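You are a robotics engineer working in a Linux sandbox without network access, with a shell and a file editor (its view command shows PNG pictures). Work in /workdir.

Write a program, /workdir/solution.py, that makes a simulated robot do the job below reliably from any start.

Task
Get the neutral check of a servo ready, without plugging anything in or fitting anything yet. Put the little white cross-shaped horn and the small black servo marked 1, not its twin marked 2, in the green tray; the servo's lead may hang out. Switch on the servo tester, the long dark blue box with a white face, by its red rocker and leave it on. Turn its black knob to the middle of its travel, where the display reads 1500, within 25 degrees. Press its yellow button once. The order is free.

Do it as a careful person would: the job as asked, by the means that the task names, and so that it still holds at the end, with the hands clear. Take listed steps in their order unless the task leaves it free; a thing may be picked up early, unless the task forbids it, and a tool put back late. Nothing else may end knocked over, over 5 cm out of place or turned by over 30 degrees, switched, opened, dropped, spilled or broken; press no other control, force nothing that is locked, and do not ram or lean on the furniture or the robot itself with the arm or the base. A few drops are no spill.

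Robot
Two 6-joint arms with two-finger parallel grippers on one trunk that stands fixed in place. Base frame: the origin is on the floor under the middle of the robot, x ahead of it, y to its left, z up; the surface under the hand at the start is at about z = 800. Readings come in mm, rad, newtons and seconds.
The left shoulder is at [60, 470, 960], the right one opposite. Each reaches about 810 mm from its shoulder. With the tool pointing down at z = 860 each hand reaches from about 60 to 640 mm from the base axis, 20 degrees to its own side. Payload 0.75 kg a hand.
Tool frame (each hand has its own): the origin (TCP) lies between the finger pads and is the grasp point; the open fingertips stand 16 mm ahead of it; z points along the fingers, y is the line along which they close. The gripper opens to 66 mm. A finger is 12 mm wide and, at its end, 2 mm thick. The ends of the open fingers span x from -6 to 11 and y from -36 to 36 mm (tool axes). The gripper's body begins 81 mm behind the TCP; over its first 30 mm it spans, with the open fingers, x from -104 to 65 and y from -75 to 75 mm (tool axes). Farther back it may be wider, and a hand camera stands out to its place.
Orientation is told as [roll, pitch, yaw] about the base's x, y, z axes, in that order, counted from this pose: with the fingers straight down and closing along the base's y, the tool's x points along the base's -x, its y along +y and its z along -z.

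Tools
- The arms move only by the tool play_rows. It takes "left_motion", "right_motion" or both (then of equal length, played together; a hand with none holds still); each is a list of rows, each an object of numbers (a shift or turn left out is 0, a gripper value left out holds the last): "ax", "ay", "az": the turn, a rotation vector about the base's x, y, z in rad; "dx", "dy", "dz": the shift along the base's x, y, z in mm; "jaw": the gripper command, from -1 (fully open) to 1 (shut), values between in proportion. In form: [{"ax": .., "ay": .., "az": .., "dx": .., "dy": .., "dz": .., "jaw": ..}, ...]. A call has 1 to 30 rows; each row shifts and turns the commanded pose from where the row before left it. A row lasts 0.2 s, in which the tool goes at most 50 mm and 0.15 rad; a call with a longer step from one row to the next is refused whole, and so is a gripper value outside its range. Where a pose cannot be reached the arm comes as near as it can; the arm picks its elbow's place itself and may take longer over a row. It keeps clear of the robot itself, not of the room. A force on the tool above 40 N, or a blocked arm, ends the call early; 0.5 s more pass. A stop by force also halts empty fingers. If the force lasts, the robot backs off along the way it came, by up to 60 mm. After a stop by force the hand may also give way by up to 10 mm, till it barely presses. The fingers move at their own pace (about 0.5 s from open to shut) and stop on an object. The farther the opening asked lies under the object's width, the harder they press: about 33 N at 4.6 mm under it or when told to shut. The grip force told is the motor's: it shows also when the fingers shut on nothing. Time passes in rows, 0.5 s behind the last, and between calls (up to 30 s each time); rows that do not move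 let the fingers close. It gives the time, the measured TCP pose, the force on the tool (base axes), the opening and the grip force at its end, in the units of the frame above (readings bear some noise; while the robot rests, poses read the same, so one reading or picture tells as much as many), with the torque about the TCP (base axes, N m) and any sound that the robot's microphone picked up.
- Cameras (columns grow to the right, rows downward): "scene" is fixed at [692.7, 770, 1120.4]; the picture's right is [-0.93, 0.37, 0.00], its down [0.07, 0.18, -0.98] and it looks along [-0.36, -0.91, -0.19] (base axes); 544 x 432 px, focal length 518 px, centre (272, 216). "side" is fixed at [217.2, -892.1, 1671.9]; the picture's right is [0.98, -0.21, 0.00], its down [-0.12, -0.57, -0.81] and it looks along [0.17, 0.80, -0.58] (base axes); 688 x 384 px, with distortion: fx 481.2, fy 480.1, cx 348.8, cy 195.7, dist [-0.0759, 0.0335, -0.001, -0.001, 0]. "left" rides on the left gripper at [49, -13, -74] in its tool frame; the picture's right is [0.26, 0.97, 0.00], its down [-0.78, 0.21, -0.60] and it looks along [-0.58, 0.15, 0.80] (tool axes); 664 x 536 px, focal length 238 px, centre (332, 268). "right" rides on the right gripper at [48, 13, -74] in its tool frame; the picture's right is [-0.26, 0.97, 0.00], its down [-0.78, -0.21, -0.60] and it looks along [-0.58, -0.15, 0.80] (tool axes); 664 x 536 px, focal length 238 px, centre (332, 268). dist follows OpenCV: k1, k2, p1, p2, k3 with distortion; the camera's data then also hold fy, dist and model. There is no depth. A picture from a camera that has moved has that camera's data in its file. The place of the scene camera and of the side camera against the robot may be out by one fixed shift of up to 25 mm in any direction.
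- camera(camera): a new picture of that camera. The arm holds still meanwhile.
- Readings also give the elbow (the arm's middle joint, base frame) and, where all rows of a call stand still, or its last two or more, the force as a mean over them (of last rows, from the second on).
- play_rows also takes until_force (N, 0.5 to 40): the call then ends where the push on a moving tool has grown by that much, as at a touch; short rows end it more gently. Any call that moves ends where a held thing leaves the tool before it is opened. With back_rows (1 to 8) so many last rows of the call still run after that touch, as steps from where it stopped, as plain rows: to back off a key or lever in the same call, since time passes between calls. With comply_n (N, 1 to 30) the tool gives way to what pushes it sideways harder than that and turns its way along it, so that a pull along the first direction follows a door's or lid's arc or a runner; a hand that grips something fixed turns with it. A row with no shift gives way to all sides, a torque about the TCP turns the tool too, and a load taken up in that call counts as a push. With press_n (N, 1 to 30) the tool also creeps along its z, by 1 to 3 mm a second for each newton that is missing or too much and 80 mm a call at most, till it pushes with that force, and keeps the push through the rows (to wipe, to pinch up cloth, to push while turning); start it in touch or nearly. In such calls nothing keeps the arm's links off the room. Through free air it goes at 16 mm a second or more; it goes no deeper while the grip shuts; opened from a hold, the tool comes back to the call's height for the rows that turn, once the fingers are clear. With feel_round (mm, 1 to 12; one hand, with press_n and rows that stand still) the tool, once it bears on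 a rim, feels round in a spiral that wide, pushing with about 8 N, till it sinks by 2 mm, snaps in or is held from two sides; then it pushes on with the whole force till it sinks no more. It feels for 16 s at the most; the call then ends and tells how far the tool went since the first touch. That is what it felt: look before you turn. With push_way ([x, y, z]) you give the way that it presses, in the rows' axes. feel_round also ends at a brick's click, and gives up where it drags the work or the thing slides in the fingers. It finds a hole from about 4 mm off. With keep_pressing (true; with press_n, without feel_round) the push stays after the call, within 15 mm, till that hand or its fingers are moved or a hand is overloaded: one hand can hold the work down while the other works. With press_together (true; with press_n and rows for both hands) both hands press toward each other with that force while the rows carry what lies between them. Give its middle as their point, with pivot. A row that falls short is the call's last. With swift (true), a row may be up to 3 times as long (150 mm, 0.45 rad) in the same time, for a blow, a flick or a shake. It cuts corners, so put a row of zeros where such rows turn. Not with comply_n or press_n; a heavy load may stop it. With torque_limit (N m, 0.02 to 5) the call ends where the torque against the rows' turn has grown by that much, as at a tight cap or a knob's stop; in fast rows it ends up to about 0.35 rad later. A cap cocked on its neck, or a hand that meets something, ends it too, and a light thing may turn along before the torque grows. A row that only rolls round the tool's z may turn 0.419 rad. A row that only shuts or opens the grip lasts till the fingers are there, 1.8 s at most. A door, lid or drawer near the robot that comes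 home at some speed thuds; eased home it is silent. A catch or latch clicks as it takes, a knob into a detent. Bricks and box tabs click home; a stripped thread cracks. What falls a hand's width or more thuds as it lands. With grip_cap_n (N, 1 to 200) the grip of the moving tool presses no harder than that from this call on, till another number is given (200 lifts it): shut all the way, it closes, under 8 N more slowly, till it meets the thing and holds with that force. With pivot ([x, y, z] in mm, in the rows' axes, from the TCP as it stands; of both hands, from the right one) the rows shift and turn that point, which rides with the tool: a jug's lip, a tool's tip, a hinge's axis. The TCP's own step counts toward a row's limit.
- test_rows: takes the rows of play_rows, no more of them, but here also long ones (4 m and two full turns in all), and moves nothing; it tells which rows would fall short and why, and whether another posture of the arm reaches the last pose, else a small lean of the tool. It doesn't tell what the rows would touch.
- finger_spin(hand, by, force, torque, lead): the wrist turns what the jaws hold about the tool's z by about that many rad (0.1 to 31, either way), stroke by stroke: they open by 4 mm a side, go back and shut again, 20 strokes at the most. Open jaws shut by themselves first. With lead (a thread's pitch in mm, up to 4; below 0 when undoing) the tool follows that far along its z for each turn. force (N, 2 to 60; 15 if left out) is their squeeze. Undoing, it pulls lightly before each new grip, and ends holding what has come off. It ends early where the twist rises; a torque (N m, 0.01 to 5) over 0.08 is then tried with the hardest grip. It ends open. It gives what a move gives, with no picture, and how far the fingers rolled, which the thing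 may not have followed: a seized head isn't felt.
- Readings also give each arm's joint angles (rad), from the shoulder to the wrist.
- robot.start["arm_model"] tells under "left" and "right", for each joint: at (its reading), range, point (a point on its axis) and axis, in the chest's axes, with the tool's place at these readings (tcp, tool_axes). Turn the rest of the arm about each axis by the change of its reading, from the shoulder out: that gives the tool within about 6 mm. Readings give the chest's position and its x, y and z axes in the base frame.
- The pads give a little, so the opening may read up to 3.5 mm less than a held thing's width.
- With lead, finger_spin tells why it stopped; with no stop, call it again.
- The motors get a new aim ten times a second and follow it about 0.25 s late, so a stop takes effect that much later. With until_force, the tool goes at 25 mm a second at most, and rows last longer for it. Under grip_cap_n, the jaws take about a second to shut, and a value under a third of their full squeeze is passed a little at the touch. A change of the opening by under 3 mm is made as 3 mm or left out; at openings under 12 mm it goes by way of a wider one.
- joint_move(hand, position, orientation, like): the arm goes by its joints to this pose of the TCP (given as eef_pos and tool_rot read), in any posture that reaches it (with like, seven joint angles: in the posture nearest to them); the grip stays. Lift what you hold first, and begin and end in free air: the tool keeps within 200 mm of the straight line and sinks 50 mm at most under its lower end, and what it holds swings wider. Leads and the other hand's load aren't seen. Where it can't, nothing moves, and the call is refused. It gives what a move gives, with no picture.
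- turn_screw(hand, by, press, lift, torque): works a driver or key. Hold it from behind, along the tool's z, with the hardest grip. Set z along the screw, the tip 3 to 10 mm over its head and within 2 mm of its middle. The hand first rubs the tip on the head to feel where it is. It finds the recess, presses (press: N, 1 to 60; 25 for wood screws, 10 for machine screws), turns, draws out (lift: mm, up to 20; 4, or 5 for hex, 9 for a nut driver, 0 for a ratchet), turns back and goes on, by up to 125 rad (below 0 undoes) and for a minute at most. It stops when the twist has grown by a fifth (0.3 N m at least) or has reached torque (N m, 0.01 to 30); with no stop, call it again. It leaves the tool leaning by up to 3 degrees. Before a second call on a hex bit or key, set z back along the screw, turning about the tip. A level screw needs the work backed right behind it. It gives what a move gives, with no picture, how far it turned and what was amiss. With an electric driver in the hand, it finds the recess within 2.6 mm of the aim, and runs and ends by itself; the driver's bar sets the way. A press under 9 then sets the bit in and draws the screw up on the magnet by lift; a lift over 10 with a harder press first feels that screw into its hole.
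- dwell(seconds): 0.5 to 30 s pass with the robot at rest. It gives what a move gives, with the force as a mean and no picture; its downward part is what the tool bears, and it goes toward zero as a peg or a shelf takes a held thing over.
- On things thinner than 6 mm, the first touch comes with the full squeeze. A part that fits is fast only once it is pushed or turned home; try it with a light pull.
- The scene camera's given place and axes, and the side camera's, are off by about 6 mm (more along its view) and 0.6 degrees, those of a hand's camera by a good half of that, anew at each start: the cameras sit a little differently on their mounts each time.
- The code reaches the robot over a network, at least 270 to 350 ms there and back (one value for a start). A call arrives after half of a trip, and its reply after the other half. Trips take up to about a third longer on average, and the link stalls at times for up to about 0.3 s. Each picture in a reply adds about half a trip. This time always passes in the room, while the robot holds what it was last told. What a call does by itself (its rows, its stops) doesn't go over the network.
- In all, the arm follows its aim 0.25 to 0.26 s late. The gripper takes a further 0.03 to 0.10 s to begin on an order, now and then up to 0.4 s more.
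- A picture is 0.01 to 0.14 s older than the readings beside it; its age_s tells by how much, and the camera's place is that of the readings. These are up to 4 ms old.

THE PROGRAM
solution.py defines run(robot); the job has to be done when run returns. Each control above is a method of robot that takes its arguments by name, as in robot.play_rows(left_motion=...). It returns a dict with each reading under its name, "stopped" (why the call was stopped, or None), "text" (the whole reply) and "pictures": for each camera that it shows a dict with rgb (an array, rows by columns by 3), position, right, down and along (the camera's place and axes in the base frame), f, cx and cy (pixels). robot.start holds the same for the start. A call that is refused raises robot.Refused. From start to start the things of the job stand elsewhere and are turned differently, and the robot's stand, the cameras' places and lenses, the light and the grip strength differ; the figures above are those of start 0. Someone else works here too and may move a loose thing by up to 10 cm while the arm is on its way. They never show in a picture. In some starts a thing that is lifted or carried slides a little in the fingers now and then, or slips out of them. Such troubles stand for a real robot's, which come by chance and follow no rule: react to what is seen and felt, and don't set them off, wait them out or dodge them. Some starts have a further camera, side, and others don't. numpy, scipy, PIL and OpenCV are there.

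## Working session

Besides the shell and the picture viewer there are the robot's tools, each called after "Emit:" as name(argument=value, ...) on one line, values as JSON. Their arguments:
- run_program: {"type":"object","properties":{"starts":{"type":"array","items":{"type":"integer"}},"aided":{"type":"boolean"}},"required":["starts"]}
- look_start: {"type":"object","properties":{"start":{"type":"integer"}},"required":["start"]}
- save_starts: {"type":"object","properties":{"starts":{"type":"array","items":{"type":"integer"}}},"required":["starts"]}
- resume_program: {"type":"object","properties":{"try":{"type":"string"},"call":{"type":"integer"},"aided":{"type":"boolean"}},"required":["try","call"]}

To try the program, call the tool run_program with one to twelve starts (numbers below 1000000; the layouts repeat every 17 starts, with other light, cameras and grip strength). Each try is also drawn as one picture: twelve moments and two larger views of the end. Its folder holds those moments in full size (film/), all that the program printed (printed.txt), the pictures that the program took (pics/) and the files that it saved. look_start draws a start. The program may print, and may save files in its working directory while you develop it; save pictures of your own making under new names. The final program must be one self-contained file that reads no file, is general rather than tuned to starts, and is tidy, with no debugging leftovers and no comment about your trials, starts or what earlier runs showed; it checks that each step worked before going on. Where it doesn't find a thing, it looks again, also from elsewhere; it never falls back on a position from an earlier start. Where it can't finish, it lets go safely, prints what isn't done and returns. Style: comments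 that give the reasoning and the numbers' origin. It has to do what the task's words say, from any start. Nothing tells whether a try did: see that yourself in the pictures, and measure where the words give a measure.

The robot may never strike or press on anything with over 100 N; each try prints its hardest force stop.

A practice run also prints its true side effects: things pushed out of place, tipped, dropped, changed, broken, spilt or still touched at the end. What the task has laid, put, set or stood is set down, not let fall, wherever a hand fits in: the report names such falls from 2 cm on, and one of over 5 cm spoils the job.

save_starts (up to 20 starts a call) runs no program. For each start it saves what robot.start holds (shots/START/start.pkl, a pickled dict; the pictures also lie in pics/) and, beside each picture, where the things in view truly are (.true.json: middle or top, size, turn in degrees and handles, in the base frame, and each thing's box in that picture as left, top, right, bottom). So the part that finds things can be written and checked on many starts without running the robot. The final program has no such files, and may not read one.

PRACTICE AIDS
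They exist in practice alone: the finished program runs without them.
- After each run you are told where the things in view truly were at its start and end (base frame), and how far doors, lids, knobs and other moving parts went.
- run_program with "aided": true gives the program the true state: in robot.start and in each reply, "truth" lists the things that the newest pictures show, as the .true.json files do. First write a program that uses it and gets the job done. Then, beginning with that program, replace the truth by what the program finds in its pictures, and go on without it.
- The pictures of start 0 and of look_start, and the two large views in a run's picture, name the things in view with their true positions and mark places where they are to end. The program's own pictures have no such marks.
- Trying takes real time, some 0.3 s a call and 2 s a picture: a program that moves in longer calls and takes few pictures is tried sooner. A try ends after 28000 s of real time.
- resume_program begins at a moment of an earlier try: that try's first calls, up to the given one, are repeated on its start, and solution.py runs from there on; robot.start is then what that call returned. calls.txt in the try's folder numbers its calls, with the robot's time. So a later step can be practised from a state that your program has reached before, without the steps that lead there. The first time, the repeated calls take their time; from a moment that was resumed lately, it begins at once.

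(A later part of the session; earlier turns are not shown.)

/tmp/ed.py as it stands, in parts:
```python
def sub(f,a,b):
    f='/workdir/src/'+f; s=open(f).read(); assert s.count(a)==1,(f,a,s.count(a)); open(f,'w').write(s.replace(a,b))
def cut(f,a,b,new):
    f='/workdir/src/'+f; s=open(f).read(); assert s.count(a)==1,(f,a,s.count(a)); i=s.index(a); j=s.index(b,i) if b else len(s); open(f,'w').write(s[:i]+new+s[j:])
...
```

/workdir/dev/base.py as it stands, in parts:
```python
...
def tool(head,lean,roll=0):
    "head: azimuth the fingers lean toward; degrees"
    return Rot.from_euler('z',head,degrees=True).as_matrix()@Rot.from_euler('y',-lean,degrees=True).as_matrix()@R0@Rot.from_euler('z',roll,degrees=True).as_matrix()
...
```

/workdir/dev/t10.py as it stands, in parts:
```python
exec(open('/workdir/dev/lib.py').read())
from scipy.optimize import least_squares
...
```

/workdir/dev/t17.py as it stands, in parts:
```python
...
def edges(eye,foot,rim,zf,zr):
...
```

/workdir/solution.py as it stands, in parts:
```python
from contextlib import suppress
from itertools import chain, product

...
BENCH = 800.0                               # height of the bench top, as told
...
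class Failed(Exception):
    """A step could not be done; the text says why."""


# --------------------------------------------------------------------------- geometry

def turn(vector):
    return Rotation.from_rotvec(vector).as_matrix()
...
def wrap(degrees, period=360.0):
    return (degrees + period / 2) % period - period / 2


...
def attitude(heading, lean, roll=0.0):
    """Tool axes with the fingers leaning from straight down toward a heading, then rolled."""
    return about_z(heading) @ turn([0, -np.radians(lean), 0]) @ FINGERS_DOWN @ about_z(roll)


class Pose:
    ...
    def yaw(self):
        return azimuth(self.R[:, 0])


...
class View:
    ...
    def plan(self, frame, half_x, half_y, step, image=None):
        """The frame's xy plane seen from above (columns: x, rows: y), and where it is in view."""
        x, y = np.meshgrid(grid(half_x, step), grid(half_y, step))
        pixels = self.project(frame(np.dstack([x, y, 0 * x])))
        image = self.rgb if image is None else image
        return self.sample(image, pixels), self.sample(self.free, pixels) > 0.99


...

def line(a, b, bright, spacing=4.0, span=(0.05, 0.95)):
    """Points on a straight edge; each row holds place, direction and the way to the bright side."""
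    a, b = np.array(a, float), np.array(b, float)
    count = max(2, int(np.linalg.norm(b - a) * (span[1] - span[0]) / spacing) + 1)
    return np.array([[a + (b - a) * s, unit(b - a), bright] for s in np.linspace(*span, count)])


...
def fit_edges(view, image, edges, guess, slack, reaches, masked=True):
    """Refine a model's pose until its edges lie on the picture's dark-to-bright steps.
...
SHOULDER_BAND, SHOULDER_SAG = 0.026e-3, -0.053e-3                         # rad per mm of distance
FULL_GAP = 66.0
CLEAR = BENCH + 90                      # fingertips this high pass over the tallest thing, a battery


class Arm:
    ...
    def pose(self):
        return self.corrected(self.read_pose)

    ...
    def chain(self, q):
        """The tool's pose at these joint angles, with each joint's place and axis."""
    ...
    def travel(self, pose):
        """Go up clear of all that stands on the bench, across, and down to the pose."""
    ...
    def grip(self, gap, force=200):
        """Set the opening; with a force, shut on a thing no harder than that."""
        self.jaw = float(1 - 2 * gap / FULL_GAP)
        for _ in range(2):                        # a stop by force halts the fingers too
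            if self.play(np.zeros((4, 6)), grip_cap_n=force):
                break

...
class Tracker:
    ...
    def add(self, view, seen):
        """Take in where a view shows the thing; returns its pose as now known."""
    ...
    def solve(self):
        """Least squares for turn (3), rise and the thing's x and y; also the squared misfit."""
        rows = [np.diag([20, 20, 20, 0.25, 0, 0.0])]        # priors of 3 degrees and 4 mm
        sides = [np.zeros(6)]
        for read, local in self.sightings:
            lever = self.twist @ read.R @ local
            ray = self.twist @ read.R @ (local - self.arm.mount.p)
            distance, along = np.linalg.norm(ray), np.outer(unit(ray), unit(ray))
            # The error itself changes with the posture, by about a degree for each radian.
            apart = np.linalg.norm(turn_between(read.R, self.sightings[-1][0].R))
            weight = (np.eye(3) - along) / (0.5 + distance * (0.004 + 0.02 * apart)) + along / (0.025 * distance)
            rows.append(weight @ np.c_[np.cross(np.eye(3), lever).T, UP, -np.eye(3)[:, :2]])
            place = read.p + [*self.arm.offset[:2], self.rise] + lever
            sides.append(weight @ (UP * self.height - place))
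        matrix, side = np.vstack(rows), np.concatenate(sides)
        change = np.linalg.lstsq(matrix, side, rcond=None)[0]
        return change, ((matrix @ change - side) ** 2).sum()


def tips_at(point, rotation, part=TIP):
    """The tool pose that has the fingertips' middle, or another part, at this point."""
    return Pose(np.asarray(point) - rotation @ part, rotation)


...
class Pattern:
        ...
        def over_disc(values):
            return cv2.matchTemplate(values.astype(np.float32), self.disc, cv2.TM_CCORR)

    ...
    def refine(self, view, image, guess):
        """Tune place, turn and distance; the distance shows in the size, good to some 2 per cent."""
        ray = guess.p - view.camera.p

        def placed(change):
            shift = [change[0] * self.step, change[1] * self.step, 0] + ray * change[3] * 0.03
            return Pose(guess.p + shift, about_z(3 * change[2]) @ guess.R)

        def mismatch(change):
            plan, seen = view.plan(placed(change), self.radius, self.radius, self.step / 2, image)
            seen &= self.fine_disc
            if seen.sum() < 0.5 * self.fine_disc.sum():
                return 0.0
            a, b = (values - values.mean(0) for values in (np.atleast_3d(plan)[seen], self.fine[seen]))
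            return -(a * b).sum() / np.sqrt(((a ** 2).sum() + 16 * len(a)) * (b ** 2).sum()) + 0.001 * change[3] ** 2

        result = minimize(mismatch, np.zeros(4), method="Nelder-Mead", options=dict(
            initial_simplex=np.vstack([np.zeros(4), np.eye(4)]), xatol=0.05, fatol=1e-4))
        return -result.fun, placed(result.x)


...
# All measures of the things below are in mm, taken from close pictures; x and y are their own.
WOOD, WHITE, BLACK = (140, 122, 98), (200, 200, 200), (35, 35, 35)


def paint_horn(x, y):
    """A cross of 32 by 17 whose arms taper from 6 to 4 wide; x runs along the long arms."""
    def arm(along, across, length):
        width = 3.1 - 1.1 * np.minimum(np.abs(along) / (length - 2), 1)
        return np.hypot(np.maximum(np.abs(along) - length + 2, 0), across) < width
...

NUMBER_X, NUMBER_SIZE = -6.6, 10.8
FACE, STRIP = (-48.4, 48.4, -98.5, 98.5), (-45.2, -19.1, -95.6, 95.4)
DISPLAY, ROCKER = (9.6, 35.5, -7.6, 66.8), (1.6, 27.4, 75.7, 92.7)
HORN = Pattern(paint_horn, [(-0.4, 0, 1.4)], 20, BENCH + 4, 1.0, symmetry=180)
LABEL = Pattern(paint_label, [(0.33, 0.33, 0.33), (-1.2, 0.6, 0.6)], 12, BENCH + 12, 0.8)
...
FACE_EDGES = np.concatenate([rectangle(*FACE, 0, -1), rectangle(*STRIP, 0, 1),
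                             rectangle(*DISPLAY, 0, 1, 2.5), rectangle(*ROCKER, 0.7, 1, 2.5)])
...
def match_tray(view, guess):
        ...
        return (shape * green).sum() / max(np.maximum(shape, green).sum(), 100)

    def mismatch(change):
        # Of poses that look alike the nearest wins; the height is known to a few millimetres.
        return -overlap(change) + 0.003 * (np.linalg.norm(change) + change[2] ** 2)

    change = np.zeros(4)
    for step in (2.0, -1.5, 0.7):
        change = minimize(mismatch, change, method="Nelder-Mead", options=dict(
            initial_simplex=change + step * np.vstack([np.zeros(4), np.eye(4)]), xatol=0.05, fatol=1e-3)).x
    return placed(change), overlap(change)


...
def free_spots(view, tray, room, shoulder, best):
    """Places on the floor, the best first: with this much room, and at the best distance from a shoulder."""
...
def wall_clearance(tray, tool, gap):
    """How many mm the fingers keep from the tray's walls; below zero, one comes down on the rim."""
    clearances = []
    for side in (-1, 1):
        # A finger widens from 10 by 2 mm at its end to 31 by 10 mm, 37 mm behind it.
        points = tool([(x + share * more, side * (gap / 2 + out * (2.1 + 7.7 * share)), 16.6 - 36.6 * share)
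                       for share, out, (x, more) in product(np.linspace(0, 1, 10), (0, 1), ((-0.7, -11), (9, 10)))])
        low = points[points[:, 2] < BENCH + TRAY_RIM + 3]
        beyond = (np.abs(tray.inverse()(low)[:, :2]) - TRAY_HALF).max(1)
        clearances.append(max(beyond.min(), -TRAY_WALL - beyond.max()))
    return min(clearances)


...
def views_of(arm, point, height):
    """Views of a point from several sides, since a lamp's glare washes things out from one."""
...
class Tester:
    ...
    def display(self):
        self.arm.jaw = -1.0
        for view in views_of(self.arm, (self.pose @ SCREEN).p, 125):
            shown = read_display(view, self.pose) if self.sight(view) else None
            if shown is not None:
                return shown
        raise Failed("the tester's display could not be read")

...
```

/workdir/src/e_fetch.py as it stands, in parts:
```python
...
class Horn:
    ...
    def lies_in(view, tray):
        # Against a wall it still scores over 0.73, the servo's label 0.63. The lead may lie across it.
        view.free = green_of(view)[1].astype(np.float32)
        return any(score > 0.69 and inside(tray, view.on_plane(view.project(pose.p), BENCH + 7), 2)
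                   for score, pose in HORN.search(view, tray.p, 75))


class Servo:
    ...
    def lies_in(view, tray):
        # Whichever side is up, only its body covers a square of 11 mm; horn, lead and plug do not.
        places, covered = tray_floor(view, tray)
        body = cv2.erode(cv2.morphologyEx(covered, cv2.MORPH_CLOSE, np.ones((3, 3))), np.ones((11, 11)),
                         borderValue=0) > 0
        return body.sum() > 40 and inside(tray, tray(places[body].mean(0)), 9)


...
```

```bash
cd /workdir && cat src/d_tester.py
```

```text
# --------------------------------------------------------------------------- looking round

def scan(arm, height):
    """Views of the bench within an arm's reach, ring by ring, each with the point looked at."""
    inward = -np.sign(arm.shoulder[1])
    for distance, heading in ((500, 35), (640, 30), (640, 55), (500, 65), (360, 45), (360, 10),
                              (500, 5), (640, 10)):
        point = Pose([*arm.shoulder[:2], BENCH], about_z(inward * heading))([distance, 0, 0])
        pose = arm.overlook(point, height)
        if pose is not None:
            arm.travel(pose)
            yield arm.look(), point


def views_of(arm, point, height):
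    """Views of a point from several sides, since a lamp's glare washes things out from one."""
    for aside, higher in ((0, 0), (25, 25), (-25, 10)):
        pose = arm.overlook(point, height + higher, aside)
        if pose is not None:
            arm.travel(pose)
            yield arm.look()


def least_lean(arm, point, headings, part, leans):
    """The least lean at which the arm brings a part of the tool to a point, and 30 mm above it.

    Leaning gives the arm slack, but makes views and grips poorer, so a steep lean settles for less.
    """
    for lean in leans:
        spare = np.interp(lean, [30, 58], [42, 12])
        if all(arm.solve(tips_at(point + UP * lift, attitude(heading, lean), part), spare) is not None
               for heading in headings for lift in (0, 30)):
            return lean
    return None


# --------------------------------------------------------------------------- working the tester

ROCKER_ON = np.array([22.0, 84.0, 9.0])     # on the raised "I" half, 8 from the pivot and 2 from the end
ROCKER_WAY = np.array([0.25, 0.0, -1.0])    # square to that half, so the fingers don't slide to the pivot
BUTTON = np.array([-3.7, 50.0, 6.0])        # top of the yellow button
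KNOB = np.array([17.3, -60.0, 10.5])        # on the knob's axis, two thirds up
CORNER = np.array([11.0, 0.0, 16.3])        # lowest edge of the shut fingers when they lean outward
PAD = np.array([4.0, 0.0, 12.0])            # where the pads take the knob
NEUTRAL = 1500
DEGREES_PER_US = 270 / 2000                 # the scale runs clockwise from 500 to 2500 over 270 degrees


class Tester:
    """The tester's three steps. It is screwed down, so its face serves to correct the arm's reading."""

    def __init__(self, arm):
        self.arm, self.pose = arm, None

    def find(self, first_views):
        arm = self.arm
        for view, point in chain(((view, view.camera.p) for view in first_views), scan(arm, 260)):
            for score, guess in TESTER.search(view, point, 500):
                if score < 0.68:                  # the face scores about 0.8, other boxes 0.6
                    break
                for close in views_of(arm, guess.p, 210):
                    for score, rough in TESTER.search(close, guess.p, 90, 1):
                        seen = fit_face(close, rough, wide=True) if score > 0.6 else None
                        if seen is not None:
                            self.pose = arm.level(close, seen, TESTER.height)
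                            return
        raise Failed("the tester was not found")

    def sight(self, view, wide=False):
        """Correct the arm's reading by the face in this view; False if the face does not fit."""
        seen = fit_face(view, self.pose, wide) or fit_face(view, self.pose, True)
        if seen is not None:
            self.arm.learn(view, seen, self.pose)
        return seen is not None

    def display(self):
        self.arm.jaw = -1.0
        for view in views_of(self.arm, (self.pose @ SCREEN).p, 125):
            shown = read_display(view, self.pose) if self.sight(view) else None
            if shown is not None:
                return shown
        raise Failed("the tester's display could not be read")

    def approach(self, pose, heights):
        """Come down over a pose in stages, each corrected by a look at the face."""
        arm = self.arm
        arm.travel(pose.shifted(UP * heights[0]))
        sighted = self.sight(arm.look())
        for height in heights[1:]:
            arm.settle(pose.shifted(UP * height))
            sighted |= self.sight(arm.look())
        if not sighted:
            raise Failed("the tester's face was lost from sight")

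    def press(self, control, way, firm):
        """One press with the shut fingers, ever harder until it clicks, and with at least firm N."""
        arm, point = self.arm, self.pose(control)
        heading = arm.heading(point)
        lean = least_lean(arm, point, [heading], CORNER, range(20, 58, 2))
        if lean is None:
            raise Failed("the tester is out of reach")
        pose = tips_at(point, attitude(heading, lean), CORNER)
        arm.grip(0)
        self.approach(pose, (40, 16))
        arm.settle(pose.shifted(UP * 10))
        # Touch and first push are one sweep and the push only grows: a pause at the touch would let
        # the button's spring throw the soft arm back, and the rest would count as a second press.
        touch, lead = arm.aim(pose), arm.lead_for(CORNER, self.pose.R @ way)
        arm.clicked, goals = False, [touch]
        for force in (6, 9, 13, 18, 24, 31):
            last = arm.clicked and force > firm           # one step past the click takes it fully home
            if not arm.lead(goals + [touch + lead * force], 10) or last:
                break
            if arm.pose(CORNER)[2] < point[2] - 6:        # twice the travel: the fingers have slid off
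                break
            goals = []
        arm.rise(point[2] + 45)

    def switch_on(self):
        for attempt in range(4):
            if self.display() != DARK:
                return
            if attempt < 3:
                self.press(ROCKER_ON, ROCKER_WAY, 8 * attempt)
        raise Failed("the display stays dark")

    def stroke(self, degrees):
        """Turn the knob clockwise by this much, or by as much of it as one stroke reaches.

        The knob is too far out for an upright hand, so the leaning hand swings round its axis.
        """
        arm, point = self.arm, self.pose(KNOB)
        heading = arm.heading(point)
        for most, steepest in ((36, 53), (24, 56), (18, 60)):
            sweep = np.clip(degrees, -most, most)
            headings = heading + np.linspace(sweep / 2, -sweep / 2, 2 + int(abs(sweep) / 9))
            lean = least_lean(arm, point, headings, PAD, range(20, steepest + 1))
            if lean is not None:
                break
        else:
            raise Failed("the knob is out of reach")
        start = tips_at(point, attitude(headings[0], lean), PAD)
        arm.grip(38)                              # the knob is 21 across, its neighbour 28 from its axis
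        self.approach(start, (50, 22))
        arm.settle(start)
        arm.grip(0, 10)
        if 17 < arm.gap < 25:
            held = arm.pose(PAD)                  # the stretched arm is stiff, so it must not tug at the knob
            for heading in headings[1:]:
                pose = tips_at(held, attitude(heading, lean), PAD)
                if not (arm.push(pose, 20) or arm.push(pose, 10)):
                    break
        arm.grip(38)
        arm.rise(point[2] + 40)

    def centre_knob(self):
        for strokes in range(13):
            shown = self.display()
            if shown in (DARK, CENTRED):
                raise Failed("the display shows no pulse width")
            missing = (NEUTRAL - shown) * DEGREES_PER_US
            if abs(missing) <= (6 if strokes < 8 else 20):        # the task allows 25 degrees
                return
            if strokes < 12:
                self.stroke(missing)
        raise Failed(f"the display still reads {shown}")

    def press_button(self):
        """It may be pressed only once, so it is tried again only if the display shows no change."""
        for attempt in range(4):
            if self.display() == CENTRED:
                return
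            if attempt < 3:
                self.press(BUTTON, -UP, 8 * attempt)
        raise Failed("the display did not change to its centre mode")
```

```bash
cd /workdir && cat src/e_fetch.py
```

```text
# --------------------------------------------------------------------------- horn and servo

class Horn:
    """Taken with the fingertips on the bench, as it is only 4 mm high."""
    name, pattern = "the horn", HORN
    grips = ((0, 28), (90, 43))             # heading and opening: across its short arms, else its long ones
    width, force = (11, 35), 15
    grasp, clearance = np.zeros(3), 0
    view_height = 220
    carry = BENCH + 42                      # just over the tray's rim, so a slip is a short fall
    room, best_distance = 26, 250           # it goes to a near corner, leaving the rest to the servo

    @staticmethod
    def spot(view, near, radius):
        # The horn scores about 0.95, the white gear and other things 0.7 at the most.
        return next((pose for score, pose in HORN.search(view, near, radius) if score > 0.82), None)

    @staticmethod
    def lies_in(view, tray):
        # Against a wall it still scores over 0.73, the servo's label 0.63. The lead may lie across it.
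        view.free = green_of(view)[1].astype(np.float32)
        return any(score > 0.69 and inside(tray, view.on_plane(view.project(pose.p), BENCH + 7), 2)
                   for score, pose in HORN.search(view, tray.p, 75))


class Servo:
    """Taken across its mounting tabs (32 mm), away from its lead and above the wires on the bench."""
    name, pattern = "servo 1", LABEL
    grips = ((90, 43),)
    width, force = (19, 36), 20
    grasp, clearance = np.array([0, 5.5, 0]), 3
    view_height = 170                       # from here the number is 8 pixels high
    carry = BENCH + 180                     # the lead hangs 130 mm down and must not sweep the bench
    room, best_distance = 37, 690           # far in, if in reach: on the rim the stiff lead props it up

    @staticmethod
    def spot(view, near, radius):
        # A label scores 0.8 to 0.9, other things 0.7 at the most.
        return next((pose for score, pose in LABEL.search(view, near, radius, 5)
                     if score > 0.72 and label_number(view, pose) == 1), None)

    @staticmethod
    def lies_in(view, tray):
        # Whichever side is up, only its body covers a square of 11 mm; horn, lead and plug do not.
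        places, covered = tray_floor(view, tray)
        body = cv2.erode(cv2.morphologyEx(covered, cv2.MORPH_CLOSE, np.ones((3, 3))), np.ones((11, 11)),
                         borderValue=0) > 0
        return body.sum() > 40 and inside(tray, tray(places[body].mean(0)), 9)


def holds(arm, part):
    return arm.jaw == 1 and part.width[0] < arm.gap < part.width[1]


def choose_grasp(arm, part, pose, tray):
    """The most upright pose with level fingertips that reaches the part and misses the tray's walls.

    Returns it with the opening, or (None, None). If room is short, a finger may just brush a wall.
    """
    facing = azimuth(-arm.pose.R[:, 0])
    # At a lean of over 50 degrees the hand's camera would come down on the bench.
    for margin, (across, opening), lean in product((4, 0), part.grips, range(0, 51, 2)):
        # Leaning lowers one edge of the fingertips, which lies 5 mm from their middle.
        point = np.r_[pose(part.grasp)[:2], BENCH + part.clearance + 5 * np.sin(np.radians(lean))]
        for heading in sorted(pose.yaw + across + np.array([0, 180]), key=lambda h: abs(wrap(h - facing))):
            target = tips_at(point, attitude(heading, lean))
            if (least_lean(arm, point, [heading], TIP, [lean]) is not None
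                    and wall_clearance(tray, target, opening) > margin):
                return target, opening
    return None, None


def pick(arm, part, view, seen, tray):
    """Home in on a part seen in a view, take it and lift it. Returns the pose that it was taken in."""
    tracker = Tracker(arm, part.pattern.height)
    pose = tracker.add(view, seen)
    heights, height, unseen, target = [75, 35, 15], 75, 0, None
    for _ in range(10):
        before, (target, opening) = target, choose_grasp(arm, part, pose, tray)
        if target is None:
            raise Failed(f"the fingers cannot get at {part.name}")
        # A great change is made from higher up, where the fingers sweep over things and not into them.
        if before and (np.linalg.norm(target(TIP) - before(TIP)) > 5 + height / 4
                       or np.linalg.norm(turn_between(before.R, target.R)) > 0.5):
            arm.rise(BENCH + 60)
            heights = [55, 30, 15]
        if not heights:
            break
        if abs(arm.gap - opening) > 4:
            arm.grip(opening)
        height = heights.pop(0)
        arm.travel(target.shifted(UP * height))
        if height < 40:
            arm.settle(target.shifted(UP * height), 2.5)
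        view = arm.look()
        seen = part.spot(view, pose.p, 50)
        NOTE('sight', part.name, height, seen and seen.p)
        unseen = 0 if seen else unseen + 1
        if unseen > 1:                      # once may be glare; twice, and it is gone
            raise Failed(f"{part.name} is no longer where it was seen")
        if seen:
            pose = tracker.add(view, seen)
            NOTE('   ', pose.p, round(pose.yaw), 'twist', np.degrees(turn_between(np.eye(3), arm.twist)), arm.offset, round(tracker.solve()[1], 1))
        if np.linalg.norm(pose.p - tray.p) < 130:
            near, share = match_tray(view, tray)
            tray = near if share > 0.8 else tray
    else:
        raise Failed(f"{part.name} does not keep its place")
    arm.settle(target.shifted(UP * 12), 1.2)
    if part.clearance:
        arm.settle(target)
        above = arm.tip[2] - target(TIP)[2]
    else:
        above = arm.lower_onto(target)
    NOTE('at', arm.tip - target(TIP), arm.reading[arm.side + '_force']); CAM(arm)
    if above + part.clearance > part.pattern.height - BENCH + 2:        # higher than its top
        raise Failed(f"the fingers met something above {part.name}")
    arm.grip(0, part.force)
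    NOTE('gap', arm.gap)
    if not holds(arm, part):
        raise Failed(f"the fingers missed {part.name}")
    taken = arm.pose
    arm.rise(BENCH + 35, 15)
    if not holds(arm, part):
        raise Failed(f"{part.name} did not come up")
    return taken


def release(arm, part):
    """Open only as far as frees the part, so that the fingers keep off walls and neighbours."""
    arm.grip(arm.gap + 8)
    arm.rise(BENCH + 70, 15)


# --------------------------------------------------------------------------- the job

OTHER = {"left": "right", "right": "left"}
TRIES = 8


class Job:
    def __init__(self, robot):
        self.arms = {side: Arm(robot, side) for side in OTHER}
        self.first_views = [arm.look(robot.start["pictures"][side]) for side, arm in self.arms.items()]
        self.tray = max((find_tray(view) for view in self.first_views), key=lambda found: found[1])[0]
        self.parked = set()
        self.last_seen = {}
        self.in_hand = None                       # the part, and the pose in which it was taken
        self.set_down = set()

    def park(self, arm):
        """Open, and 200 mm up in front of its own shoulder, where the other arm never comes."""
        if arm.side not in self.parked:
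            arm.rise(CLEAR)
            arm.jaw = -1.0
            arm.travel(tips_at([arm.shoulder[0] + 230, 0.85 * arm.shoulder[1], BENCH + 200], attitude(0, 0)))
            self.parked.add(arm.side)

    def use(self, side):
        self.park(self.arms[OTHER[side]])
        self.parked.discard(side)
        return self.arms[side]

    def withdraw(self, arm):
        """After a mishap: let go of what was gripped in vain, and lift the hand clear."""
        with suppress(Failed):
            if self.in_hand is None and arm.jaw == 1:
                arm.grip(arm.gap + 8)
            arm.rise(CLEAR if self.in_hand is None else self.in_hand[0].carry)

    # ---- the tester

    def work_tester(self):
        """Returns what is not done. The knob precedes the button, which takes the value off the display."""
        tester, undone = Tester(self.arms["left"]), []
        for name, step in (("switching the tester on", tester.switch_on),
                           ("turning the knob to 1500", tester.centre_knob),
                           ("pressing the yellow button", tester.press_button)):
            for _ in range(3):
                try:
                    self.use("left")
                    if tester.pose is None:
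                        tester.find(self.first_views)
                    step()
                    break
                except Failed as reason:
                    trouble = reason
                    NOTE('FAILED', reason); CAM(tester.arm)
                    self.withdraw(tester.arm)
            else:
                undone.append(f"{name}: {trouble}")
        return undone

    # ---- finding

    def locate_tray(self, arm):
        """Find the tray afresh from two heights, which also levels the arm. Returns the nearer view."""
        for guess in chain([self.tray], (find_tray(view)[0] for view, _ in scan(arm, 280))):
            tracker = Tracker(arm, BENCH)
            # A right match shares about 0.95 with the green, 0.9 with both parts in the tray.
            for height, enough in ((270, 0.6), (190, 0.8)):
                views, guess = views_of(arm, guess.p, height) if guess else (), None
                for view in views:
                    rough, share = find_tray(view)
                    if share > enough:
                        exact = fit_tray(view, rough) if share > 0.8 and self.in_hand is None else None
                        guess = tracker.add(view, exact) if exact else rough.levelled(BENCH)
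                        break
            if guess:
                # Its ends look alike; the places chosen in it must not change ends.
                flipped = self.tray is not None and abs(wrap(guess.yaw - self.tray.yaw)) > 90
                self.tray = guess @ Pose([0, 0, 0], about_z(180 * flipped))
                NOTE('tray', arm.side, self.tray.p, round(self.tray.yaw), round(share, 2), np.degrees(turn_between(np.eye(3), arm.twist)), arm.offset, exact is not None)
                return view
        raise Failed("the green tray was not found")

    def glimpses(self, arm, part):
        """Places worth a close look: where the part last was, then whatever resembles it from afar."""
        if part in self.last_seen:
            yield self.last_seen[part]
        first = ((view, view.camera.p + [150, 0, 0]) for view in self.first_views)
        for view, point in chain(first, scan(arm, part.view_height + 20)):
            for score, pose in part.pattern.search(view, point, 300, 5):
                if score > 0.74:
                    yield view.on_plane(view.project(pose.p), part.pattern.height)

    def locate(self, arm, part):
        """A close view that shows the part and its pose there, or (None, None)."""
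        visited = []
        for near in self.glimpses(arm, part):
            if (np.linalg.norm((near - arm.shoulder)[:2]) > 780
                    or any(np.linalg.norm(near - other) < 30 for other in visited)):
                continue
            visited.append(near)
            for view in views_of(arm, near, part.view_height):
                seen = part.spot(view, near, 170)
                NOTE('locate', part.name, near, seen and seen.p)
                if seen is not None:
                    self.last_seen[part] = seen.p
                    return view, seen
        return None, None

    def tray_is_there(self, arm):
        """Confirm and refine the tray's place from close above; so little of it shows that a leap is doubted."""
        pose, share = match_tray(arm.look(), self.tray)
        NOTE('there', round(share, 2), pose.p - self.tray.p, round(wrap(pose.yaw - self.tray.yaw)))
        if share < 0.8 or np.linalg.norm(pose.p - self.tray.p) > 22 or abs(wrap(pose.yaw - self.tray.yaw)) > 10:
            return False
        self.tray = pose.levelled(BENCH)
        return True

    def shows_in_tray(self, arm, part, view):
        return any(part.lies_in(other, self.tray) for other in chain([view], views_of(arm, self.tray.p, 210)))

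    # ---- carrying

    def set_pose(self, arm, spots):
        """The pose for the best place in reach. The nearer its lean to that of the grasp, the flatter the part."""
        part, taken = self.in_hand
        underside = taken.inverse()(taken(TIP) * [1, 1, 0] + UP * BENCH)
        grasp_lean = np.degrees(np.arccos(min(-taken.R[2, 2], 1)))
        leans = sorted(range(0, 57, 2), key=lambda lean: abs(lean - grasp_lean))
        for point in self.tray(spots):
            lean = least_lean(arm, point, [arm.heading(point)], underside, leans)
            if lean is not None:
                return tips_at(point, attitude(arm.heading(point), lean), underside)
        raise Failed(f"the tray is out of reach of the hand that has {part.name}")

    def set_in_tray(self, arm, spots, sure):
        """Carry the held part to a free place in the tray, lower it till it rests, and let go.

        sure: the tray has just been seen where it was before, so a doubtful close look is overruled.
        """
        part = self.in_hand[0]
        arm.rise(part.carry)
        arm.glide(arm.lifted(self.set_pose(arm, spots), part.carry), 30)
        for height in (BENCH + 110, BENCH + 42):
            if height <= part.carry:
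                arm.glide(arm.lifted(self.set_pose(arm, spots), height), 20)
                if not self.tray_is_there(arm) and not sure:
                    raise Failed("the tray is no longer where it was seen")
        target = self.set_pose(arm, spots)
        arm.glide(target.shifted(UP * 14), 15)
        above = arm.lower_onto(target)
        NOTE('rest', round(above, 1), self.tray.inverse()(target(TIP)), arm.gap, arm.reading[arm.side + '_force']); CAM(arm)
        # Resting high may come from a part that has slid in the fingers, or from the tray's rim.
        if above > 7 and not self.tray_is_there(arm) and not sure:
            raise Failed("the tray is no longer where it was seen")
        self.in_hand = None
        self.last_seen[part] = target(TIP)
        self.set_down.add(part)
        release(arm, part)

    def put_back(self, arm):
        """What cannot be brought to the tray is set down where it was taken."""
        part, taken = self.in_hand
        with suppress(Failed):
            arm.rise(part.carry)
            arm.glide(arm.lifted(taken, part.carry), 30)
            arm.glide(taken.shifted(UP * 14), 20)
        with suppress(Failed):
            arm.lower_onto(taken)
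        self.in_hand = None
        with suppress(Failed):
            release(arm, part)

    def fetch(self, part, side):
        """Bring a part into the tray and look that it lies there, starting over after each mishap.

        Returns what is not done, and the side of the arm that is now over the bench.
        """
        trouble = f"{part.name} was not found within reach"
        for attempt in range(TRIES + 1):
            arm = self.arms[side]
            try:
                self.use(side)
                if self.in_hand is None:
                    arm.jaw = -1.0
                before, tray_view = self.tray, self.locate_tray(arm)
                sure = self.in_hand is not None and np.linalg.norm(self.tray.p - before.p) < 10
                if self.in_hand is None:
                    # What has slipped into the tray from over 5 cm is first taken up and set down properly.
                    may_stay = part in self.set_down or attempt > (2 if part.carry > BENCH + 50 else 0)
                    if may_stay and self.shows_in_tray(arm, part, tray_view):
                        return [], side
                    if attempt == TRIES:
                        break
                    self.set_down.discard(part)
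                    spots = free_spots(tray_view, self.tray, part.room, arm.shoulder, part.best_distance)
                    view, seen = self.locate(arm, part)
                    if seen is None or choose_grasp(arm, part, seen, self.tray)[0] is None:
                        side = OTHER[side]
                        continue
                    over_tray = arm.twist, arm.offset.copy()
                    self.in_hand = part, pick(arm, part, view, seen, self.tray)
                    arm.twist, arm.offset = over_tray     # the reading's error differs from place to place
                self.set_in_tray(arm, spots, sure)
            except Failed as reason:
                trouble = reason
                NOTE('FAILED', reason); CAM(arm)
                if self.in_hand is not None and not holds(arm, part):
                    self.in_hand, self.last_seen[part] = None, arm.tip * [1, 1, 0] + UP * BENCH
                self.withdraw(arm)
        if self.in_hand is not None:
            self.put_back(self.arms[side])
        return [f"putting {part.name} in the tray: {trouble}"], side


def run(robot):
    job = Job(robot)
    undone = job.work_tester()
    horn_undone, _ = job.fetch(Horn, "left")
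    servo_undone, side = job.fetch(Servo, "right")
    if not horn_undone:                           # the servo or its lead may have disturbed it
        horn_undone, _ = job.fetch(Horn, side)
    for arm in job.arms.values():
        with suppress(Failed):
            job.park(arm)
    undone += horn_undone + servo_undone
    print("\n".join("Not done: " + what for what in undone) or "The neutral check is ready.")
```

```bash
cd /workdir && cp -r src old/src_017 && cat dev/ed.py && cat dev/brief.sh && cat dev/wrap.py && awk 'length > 104 {print FILENAME":"FNR": "length}' src/*.py | wc -l && awk 'length > 110 {print FILENAME":"FNR": "$0}' src/*.py; python3 -m pyflakes --version; python3 -m flake8 --version; ls
```

```text
def sub(f,a,b):
    f='/workdir/src/'+f; s=open(f).read(); assert s.count(a)==1,(f,a,s.count(a)); open(f,'w').write(s.replace(a,b))
def cut(f,a,b,new):
    f='/workdir/src/'+f; s=open(f).read(); assert s.count(a)==1,(f,a,s.count(a)); i=s.index(a); j=s.index(b,i) if b else len(s); open(f,'w').write(s[:i]+new+s[j:])
A,B,C,D,E='a_core.py','b_arm.py','c_see.py','d_tester.py','e_fetch.py'
# one line per start: brief.sh RUN [regex]
for d in /workdir/runs/$1_start*; do echo -n "${d##*start}: "; grep -E "${2:-STOPPED|SOUND|display|FAILED|rest|gap}" $d/notes.txt | sed -E 's/STOPPED [0-9]+ stopped in row [0-9]+ \((.)[a-z]+ hand\): the force on the tool passed.*/STOP\1/; s/SOUND [0-9]+ heard: //; s/^\[[0-9]+\] display /d/; s/(rest [-0-9.]+).*/\1/' | cut -c1-150 | tr '\n' ' '; echo; done
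_run=run
def run(robot):
    global NOTE,CAM
    r=Rec(robot); NOTE=r.note; CAM=lambda arm: r.camera(camera=arm.side)
    _d=Tester.display
    def disp(s):
        x=_d(s); NOTE('display',x); return x
    Tester.display=disp
    try: _run(r)
    finally:
        Tester.display=_d; r.save()
33
src/b_arm.py:152:         rows = [dict(zip(("dx", "dy", "dz", "ax", "ay", "az"), map(float, step)), jaw=self.jaw) for step in steps]
src/b_arm.py:155:                 self.reading = self.robot.play_rows(**{self.side + "_motion": rows[first:first + 30]}, **options)
src/b_arm.py:347:             weight = (np.eye(3) - along) / (0.5 + distance * (0.004 + 0.02 * apart)) + along / (0.025 * distance)
src/c_see.py:85:         spread = over_disc((plan ** 2).sum(2)) - sum(over_disc(c) ** 2 for c in plan.transpose(2, 0, 1)) / area
src/c_see.py:114:             return -(a * b).sum() / np.sqrt(((a ** 2).sum() + 16 * len(a)) * (b ** 2).sum()) + 0.001 * change[3] ** 2
src/c_see.py:194:         pose, seen, fits = fit_edges(view, image, FACE_EDGES, guess, [4, 4, 3, 1.5, 1.5, 1.5], [8, 5, 3, 2, 2])
src/c_see.py:342:                        for share, out, (x, more) in product(np.linspace(0, 1, 10), (0, 1), ((-0.7, -11), (9, 10)))])
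src/e_fetch.py:105:             NOTE('   ', pose.p, round(pose.yaw), 'twist', np.degrees(turn_between(np.eye(3), arm.twist)), arm.offset, round(tracker.solve()[1], 1))
src/e_fetch.py:215:                 NOTE('tray', arm.side, self.tray.p, round(self.tray.yaw), round(share, 2), np.degrees(turn_between(np.eye(3), arm.twist)), arm.offset, exact is not None)
src/e_fetch.py:246:         """Confirm and refine the tray's place from close above; so little of it shows that a leap is doubted."""
src/e_fetch.py:249:         if share < 0.8 or np.linalg.norm(pose.p - self.tray.p) > 22 or abs(wrap(pose.yaw - self.tray.yaw)) > 10:
src/e_fetch.py:260:         """The pose for the best place in reach. The nearer its lean to that of the grasp, the flatter the part."""
src/e_fetch.py:287:         NOTE('rest', round(above, 1), self.tray.inverse()(target(TIP)), arm.gap, arm.reading[arm.side + '_force']); CAM(arm)
build.sh
dev
old
pics
runs
shots
solution.py
src
start0
python3.13: No module named pyflakes
python3.13: No module named flake8
```

```bash
cd /workdir && awk 'length > 104 && $1 !~ /^NOTE/ {print FILENAME":"FNR": "$0}' src/*.py; cat dev/rec.py
```

```text
src/b_arm.py:114:         """Rows only shift the commanded pose, so set it outright, to what holds the hand where it is."""
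src/b_arm.py:152:         rows = [dict(zip(("dx", "dy", "dz", "ax", "ay", "az"), map(float, step)), jaw=self.jaw) for step in steps]
src/b_arm.py:155:                 self.reading = self.robot.play_rows(**{self.side + "_motion": rows[first:first + 30]}, **options)
src/b_arm.py:210:         if miss > 5:                              # more than friction explains: stop leaning on what is there
src/b_arm.py:347:             weight = (np.eye(3) - along) / (0.5 + distance * (0.004 + 0.02 * apart)) + along / (0.025 * distance)
src/c_see.py:33:             distance = np.minimum(distance, np.linalg.norm(points - a - share[..., None] * (b - a), axis=2))
src/c_see.py:85:         spread = over_disc((plan ** 2).sum(2)) - sum(over_disc(c) ** 2 for c in plan.transpose(2, 0, 1)) / area
src/c_see.py:114:             return -(a * b).sum() / np.sqrt(((a ** 2).sum() + 16 * len(a)) * (b ** 2).sum()) + 0.001 * change[3] ** 2
src/c_see.py:194:         pose, seen, fits = fit_edges(view, image, FACE_EDGES, guess, [4, 4, 3, 1.5, 1.5, 1.5], [8, 5, 3, 2, 2])
src/c_see.py:280:             initial_simplex=change + step * np.vstack([np.zeros(4), np.eye(4)]), xatol=0.05, fatol=1e-3)).x
src/c_see.py:307:         edges.append(line([*(middle - along), z], [*(middle + along), z], [-outward[0], -outward[1], 0], 2.5))
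src/c_see.py:309:     pose, _, fits = fit_edges(view, image, np.concatenate(edges), guess, [8, 8, 8, 4, 4, 4], [6, 4, 2, 2])
src/c_see.py:325:     """Places on the floor, the best first: with this much room, and at the best distance from a shoulder."""
src/c_see.py:341:         points = tool([(x + share * more, side * (gap / 2 + out * (2.1 + 7.7 * share)), 16.6 - 36.6 * share)
src/c_see.py:342:                        for share, out, (x, more) in product(np.linspace(0, 1, 10), (0, 1), ((-0.7, -11), (9, 10)))])
src/d_tester.py:41: ROCKER_ON = np.array([22.0, 84.0, 9.0])     # on the raised "I" half, 8 from the pivot and 2 from the end
src/d_tester.py:42: ROCKER_WAY = np.array([0.25, 0.0, -1.0])    # square to that half, so the fingers don't slide to the pivot
src/d_tester.py:145:         arm.grip(38)                              # the knob is 21 across, its neighbour 28 from its axis
src/d_tester.py:150:             held = arm.pose(PAD)                  # the stretched arm is stiff, so it must not tug at the knob
src/e_fetch.py:8:     grips = ((0, 28), (90, 43))             # heading and opening: across its short arms, else its long ones
src/e_fetch.py:67:         for heading in sorted(pose.yaw + across + np.array([0, 180]), key=lambda h: abs(wrap(h - facing))):
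src/e_fetch.py:158:             arm.travel(tips_at([arm.shoulder[0] + 230, 0.85 * arm.shoulder[1], BENCH + 200], attitude(0, 0)))
src/e_fetch.py:176:         """Returns what is not done. The knob precedes the button, which takes the value off the display."""
src/e_fetch.py:246:         """Confirm and refine the tray's place from close above; so little of it shows that a leap is doubted."""
src/e_fetch.py:249:         if share < 0.8 or np.linalg.norm(pose.p - self.tray.p) > 22 or abs(wrap(pose.yaw - self.tray.yaw)) > 10:
src/e_fetch.py:255:         return any(part.lies_in(other, self.tray) for other in chain([view], views_of(arm, self.tray.p, 210)))
src/e_fetch.py:260:         """The pose for the best place in reach. The nearer its lean to that of the grasp, the flatter the part."""
src/e_fetch.py:324:                     # What has slipped into the tray from over 5 cm is first taken up and set down properly.
src/e_fetch.py:331:                     spots = free_spots(tray_view, self.tray, part.room, arm.shoulder, part.best_distance)
src/e_fetch.py:338:                     arm.twist, arm.offset = over_tray     # the reading's error differs from place to place

import pickle as _pk
class Rec:
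    """dev only: records every call"""
    def __init__(s,robot):
        s.r=robot; s.log=[]; s.start=robot.start; s.Refused=robot.Refused; s.last=robot.start; s.f=open('notes.txt','w')
    def __getattr__(s,name):
        def call(**kw):
            rep=getattr(s.r,name)(**kw)
            s.last={**{k:v for k,v in s.last.items() if k not in('pictures','truth','arm_model')},**rep}
            s.log.append((name,kw,s.last))
            if rep.get('stopped'): s.note('STOPPED',len(s.log),rep['stopped'])
            for l in rep['text'].split('\n'):
                if 'sound' in l or 'heard' in l: s.note('SOUND',len(s.log),l)
            return rep
        return call
    def note(s,*a): print(f'[{len(s.log)}]',*a,file=s.f,flush=True)
    def save(s): _pk.dump((s.start,s.log),open('log.pkl','wb'))
def thing(rep,name):
    return [x for x in rep['truth'] if x['name']==name and 'centre' in x][0]
np.set_printoptions(suppress=True,linewidth=200,precision=1)
```

```bash
cd /workdir && cat > /tmp/tidy1.py <<'EOF'
import sys; sys.path.insert(0,'/workdir/dev')
from ed import *

# ---------------- a_core
sub(A,'from contextlib import suppress\n','''"""Get a servo's neutral check ready: tester on, centred and pressed; horn and servo 1 in the tray.

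The arms' readings are some millimetres and degrees out, so everything is found with the hand
cameras, whose place against the fingers shows in their own pictures, and each approach is corrected
by further looks. The left arm works the tester and brings the horn, the right arm brings the servo;
either fetches what the other cannot. The display proves each step at the tester, a look into the
tray each part. Lengths are in mm and forces in N; angles are in rad unless they are called degrees,
heading, lean or yaw.
"""
from contextlib import suppress
''')
sub(A,'''    """A step could not be done; the text says why."""
''','''    """A step could not be done; the text says why."""


# A degenerate picture may also trip the numerics; that calls for a new attempt like any other mishap.
MISHAPS = (Failed, ValueError, cv2.error)
''')

# ---------------- b_arm
sub(B,'"""Rows only shift the commanded pose, so set it outright, to what holds the hand where it is."""',
      '"""Rows only shift the commanded pose; this sets it outright, to hold the hand where it is."""')
sub(B,'''        rows = [dict(zip(("dx", "dy", "dz", "ax", "ay", "az"), map(float, step)), jaw=self.jaw) for step in steps]
        for first in range(0, len(rows), 30):
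            try:
                self.reading = self.robot.play_rows(**{self.side + "_motion": rows[first:first + 30]}, **options)
''','''        rows = [dict(zip(ROW_KEYS, map(float, step)), jaw=self.jaw) for step in steps]
        for first in range(0, len(rows), ROWS_A_CALL):
            motion = {self.side + "_motion": rows[first:first + ROWS_A_CALL]}
            try:
                self.reading = self.robot.play_rows(**motion, **options)
''')
sub(B,'''FULL_GAP = 66.0
''','''FULL_GAP = 66.0
ROW_KEYS, ROWS_A_CALL = ("dx", "dy", "dz", "ax", "ay", "az"), 30
''')
sub(B,'''        if miss > 5:                              # more than friction explains: stop leaning on what is there
''','''        if miss > 5:                              # more than friction explains: don't lean on it
''')
sub(B,'''            weight = (np.eye(3) - along) / (0.5 + distance * (0.004 + 0.02 * apart)) + along / (0.025 * distance)
''','''            sideways, depth = 0.5 + distance * (0.004 + 0.02 * apart), 0.025 * distance
            weight = (np.eye(3) - along) / sideways + along / depth
''')
sub(B,'''            # The error itself changes with the posture, by about a degree for each radian.
''','''            # A sighting is good to a pixel (4 mrad) sideways and to 2.5 per cent in depth, and the
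            # arm's error itself changes with the posture, by about a degree for each radian.
''')

# ---------------- c_see
sub(C,'''            distance = np.minimum(distance, np.linalg.norm(points - a - share[..., None] * (b - a), axis=2))
''','''            nearest = a + share[..., None] * (b - a)
            distance = np.minimum(distance, np.linalg.norm(points - nearest, axis=2))
''')
sub(C,'''        spread = over_disc((plan ** 2).sum(2)) - sum(over_disc(c) ** 2 for c in plan.transpose(2, 0, 1)) / area
''','''        sums = np.array([over_disc(channel) for channel in plan.transpose(2, 0, 1)])
        spread = over_disc((plan ** 2).sum(2)) - (sums ** 2).sum(0) / area
''')
sub(C,'''            return -(a * b).sum() / np.sqrt(((a ** 2).sum() + 16 * len(a)) * (b ** 2).sum()) + 0.001 * change[3] ** 2
''','''            score = (a * b).sum() / np.sqrt(((a ** 2).sum() + 16 * len(a)) * (b ** 2).sum())
            return 0.001 * change[3] ** 2 - score
''')
sub(C,'''NUMBER_X, NUMBER_SIZE = -6.6, 10.8
FACE, STRIP = (-48.4, 48.4, -98.5, 98.5), (-45.2, -19.1, -95.6, 95.4)
DISPLAY, ROCKER = (9.6, 35.5, -7.6, 66.8), (1.6, 27.4, 75.7, 92.7)
HORN =''','''# Blue sets the white horn off from wood, red against the rest the teal label and the tester's fields.
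HORN =''')
sub(C,'''WOOD, WHITE, BLACK = (140, 122, 98), (200, 200, 200), (35, 35, 35)
''','''WOOD, WHITE, BLACK = (140, 122, 98), (200, 200, 200), (35, 35, 35)
NUMBER_X, NUMBER_SIZE = -6.6, 10.8          # place and type size of the number on a servo's label
FACE, STRIP = (-48.4, 48.4, -98.5, 98.5), (-45.2, -19.1, -95.6, 95.4)
DISPLAY, ROCKER = (9.6, 35.5, -7.6, 66.8), (1.6, 27.4, 75.7, 92.7)
''')
sub(C,'''        pose, seen, fits = fit_edges(view, image, FACE_EDGES, guess, [4, 4, 3, 1.5, 1.5, 1.5], [8, 5, 3, 2, 2])
''','''        pose, seen, fits = fit_edges(view, image, FACE_EDGES, guess,
                                     [4, 4, 3, 1.5, 1.5, 1.5], [8, 5, 3, 2, 2])
''')
sub(C,'''        change = minimize(mismatch, change, method="Nelder-Mead", options=dict(
            initial_simplex=change + step * np.vstack([np.zeros(4), np.eye(4)]), xatol=0.05, fatol=1e-3)).x
''','''        change = descend(mismatch, change, step, 1e-3).x
''')
sub(C,'''        result = minimize(mismatch, np.zeros(4), method="Nelder-Mead", options=dict(
            initial_simplex=np.vstack([np.zeros(4), np.eye(4)]), xatol=0.05, fatol=1e-4))
''','''        result = descend(mismatch, np.zeros(4), 1.0, 1e-4)
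''')
sub(A,'''def line(a, b, bright''','''def descend(cost, start, step, tolerance):
    """Minimise a cost that has no useful gradient, beginning with steps of this size."""
    simplex = start + step * np.vstack([0 * start, np.eye(len(start))])
    return minimize(cost, start, method="Nelder-Mead",
                    options=dict(initial_simplex=simplex, xatol=0.05, fatol=tolerance))


def line(a, b, bright''')
sub(C,'''        edges.append(line([*(middle - along), z], [*(middle + along), z], [-outward[0], -outward[1], 0], 2.5))
''','''        inward = [-outward[0], -outward[1], 0]
        edges.append(line([*(middle - along), z], [*(middle + along), z], inward, 2.5))
''')
sub(C,'''    pose, _, fits = fit_edges(view, image, np.concatenate(edges), guess, [8, 8, 8, 4, 4, 4], [6, 4, 2, 2])
''','''    pose, _, fits = fit_edges(view, image, np.concatenate(edges), guess,
                              [8, 8, 8, 4, 4, 4], [6, 4, 2, 2])
''')
sub(C,'"""Places on the floor, the best first: with this much room, and at the best distance from a shoulder."""',
      '"""Places on the floor, the best first: with this much room, and this far from a shoulder."""')
sub(C,'''    clearances = []
    for side in (-1, 1):
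        # A finger widens from 10 by 2 mm at its end to 31 by 10 mm, 37 mm behind it.
        points = tool([(x + share * more, side * (gap / 2 + out * (2.1 + 7.7 * share)), 16.6 - 36.6 * share)
                       for share, out, (x, more) in product(np.linspace(0, 1, 10), (0, 1), ((-0.7, -11), (9, 10)))])
''','''    # A finger widens from 10 by 2 mm at its end to 31 by 10 mm, 37 mm behind it.
    end = np.array([(x, out, 16.6) for x in (-0.7, 9) for out in (0, 2.1)])
    root = np.array([(x, out, -20) for x in (-11.7, 19) for out in (0, 9.8)])
    finger = np.linspace(end, root, 10).reshape(-1, 3) + [0, gap / 2, 0]
    clearances = []
    for side in (-1, 1):
        points = tool(finger * [1, side, 1])
''')

# ---------------- d_tester
cut(D,'ROCKER_ON = np.array','NEUTRAL = 1500','''# Places on the tester, in its face's axes.
ROCKER_ON = np.array([22.0, 84.0, 9.0])     # on the raised "I" half, 8 from its pivot, 2 from its end
ROCKER_WAY = np.array([0.25, 0.0, -1.0])    # square to that half, so the fingers don't slide along it
BUTTON = np.array([-3.7, 50.0, 6.0])        # top of the yellow button
KNOB = np.array([17.3, -60.0, 10.5])        # on the knob's axis, two thirds up
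# Places on the fingers, in the tool's axes.
CORNER = np.array([11.0, 0.0, 16.3])        # lowest edge of the shut fingers when they lean outward
PAD = np.array([4.0, 0.0, 12.0])            # where the pads take the knob
''')
sub(D,'''        arm.grip(38)                              # the knob is 21 across, its neighbour 28 from its axis
''','''        arm.grip(38)                        # the knob is 21 across, its neighbour 28 from its axis
''')
sub(D,'''            held = arm.pose(PAD)                  # the stretched arm is stiff, so it must not tug at the knob
''','''            held = arm.pose(PAD)            # the stretched arm is stiff, so it must not tug at the knob
''')

# ---------------- e_fetch
sub(E,'''    grips = ((0, 28), (90, 43))             # heading and opening: across its short arms, else its long ones
''','''    grips = ((0, 28), (90, 43))             # heading and opening: over its short arms, else its long
''')
sub(E,'''        for heading in sorted(pose.yaw + across + np.array([0, 180]), key=lambda h: abs(wrap(h - facing))):
''','''        headings = pose.yaw + across + np.array([0, 180])
        for heading in sorted(headings, key=lambda heading: abs(wrap(heading - facing))):
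''')
sub(E,'''            arm.travel(tips_at([arm.shoulder[0] + 230, 0.85 * arm.shoulder[1], BENCH + 200], attitude(0, 0)))
''','''            place = [arm.shoulder[0] + 230, 0.85 * arm.shoulder[1], BENCH + 200]
            arm.travel(tips_at(place, attitude(0, 0)))
''')
sub(E,'"""Returns what is not done. The knob precedes the button, which takes the value off the display."""',
      '"""Returns what is not done. The button comes last, as it takes the value off the display."""')
sub(E,'''        """Confirm and refine the tray's place from close above; so little of it shows that a leap is doubted."""
''','''        """Confirm and refine the tray's place from close above; little shows, so a leap is doubted."""
''')
sub(E,'''        if share < 0.8 or np.linalg.norm(pose.p - self.tray.p) > 22 or abs(wrap(pose.yaw - self.tray.yaw)) > 10:
            return False
''','''        shifted, turned = np.linalg.norm(pose.p - self.tray.p), abs(wrap(pose.yaw - self.tray.yaw))
        if share < 0.8 or shifted > 22 or turned > 10:       # more than the arm's error accounts for
            return False
''')
sub(E,'''        return any(part.lies_in(other, self.tray) for other in chain([view], views_of(arm, self.tray.p, 210)))
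''','''        views = chain([view], views_of(arm, self.tray.p, 210))
        return any(part.lies_in(other, self.tray) for other in views)
''')
sub(E,'"""The pose for the best place in reach. The nearer its lean to that of the grasp, the flatter the part."""',
      '"""The pose for the best place in reach; at the lean of the grasp, the part lands flat."""')
sub(E,'''                    # What has slipped into the tray from over 5 cm is first taken up and set down properly.
''','''                    # What has slipped into the tray from over 5 cm is taken up and set down properly.
''')
sub(E,'''                        return [], side
''','''                        self.set_down.add(part)
                        return [], side
''')
sub(E,'''                    spots = free_spots(tray_view, self.tray, part.room, arm.shoulder, part.best_distance)
''','''                    spots = free_spots(tray_view, self.tray, part.room, arm.shoulder, part.distance)
''')
sub(E,'room, best_distance = 26, 250           #','room, distance = 26, 250                #')
sub(E,'room, best_distance = 37, 690           #','room, distance = 37, 690                #')
sub(E,'''                    over_tray = arm.twist, arm.offset.copy()
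''','''                    # The reading's error differs from place to place, so that over the tray is kept.
                    over_tray = arm.twist, arm.offset.copy()
''')
sub(E,'''arm.twist, arm.offset = over_tray     # the reading's error differs from place to place
''','''arm.twist, arm.offset = over_tray
''')
s=open('/workdir/src/e_fetch.py').read()
s=s.replace('except Failed as reason','except MISHAPS as reason').replace('suppress(Failed)','suppress(*MISHAPS)')
open('/workdir/src/e_fetch.py','w').write(s)
sub(E,'''class Horn:
''','''# Each part tells: grips, the ways to take it; width, the gaps that show it held; force, the squeeze;
# grasp, the point taken, in its own axes; clearance, the fingertips' height over the bench there;
# view_height and carry, for looking at it and carrying it; room and distance, for its place in the
# tray (free radius, and how far from the shoulder).

class Horn:
''')
EOF
python3 /tmp/tidy1.py && cat > final.sh <<'EOF'
cd /workdir; cat src/[a-x]_*.py | grep -vE '^\s*NOTE\(' > solution.py; python3 -c "import solution"
EOF
sh final.sh && grep -nE 'NOTE|CAM\(' solution.py; awk 'length > 104 {print FNR": "$0}' solution.py; wc -l solution.py
```

```text
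1509 solution.py
```

```bash
cd /workdir && python3 - <<'EOF'
import ast,re,collections
src=open('solution.py').read(); t=ast.parse(src)
names=collections.Counter(re.findall(r'[A-Za-z_][A-Za-z_0-9]*',re.sub(r'#.*','',src)))
for n in ast.walk(t):
    if isinstance(n,(ast.FunctionDef,ast.ClassDef)) and names[n.name]<2: print('unused def',n.name)
    if isinstance(n,ast.Name) and isinstance(n.ctx,ast.Store) and names[n.id]<2: print('unused var',n.id,n.lineno)
    if isinstance(n,ast.Attribute) and isinstance(n.ctx,ast.Store) and names[n.attr]<2: print('unused attr',n.attr,n.lineno)
# unused arguments / locals
for f in ast.walk(t):
    if isinstance(f,ast.FunctionDef):
        loads={n.id for n in ast.walk(f) if isinstance(n,ast.Name) and isinstance(n.ctx,ast.Load)}
        for a in f.args.args:
            if a.arg not in loads and a.arg!='self': print('unused arg',f.name,a.arg)
        for n in ast.walk(f):
            if isinstance(n,ast.Name) and isinstance(n.ctx,ast.Store) and n.id not in loads and n.id!='_': print('unused local',f.name,n.id)
EOF
```

```text
unused def run
unused def __call__
unused def __matmul__
unused arg release part
```

```bash
cd /workdir && sed -i 's/def release(arm, part):/def release(arm):/; s/release(arm, part)/release(arm)/' src/e_fetch.py && sh final.sh && grep -n 'release' solution.py && cp solution.py old/final_a.py
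```

```text
1279:def release(arm):
1440:        release(arm)
1453:            release(arm)
```

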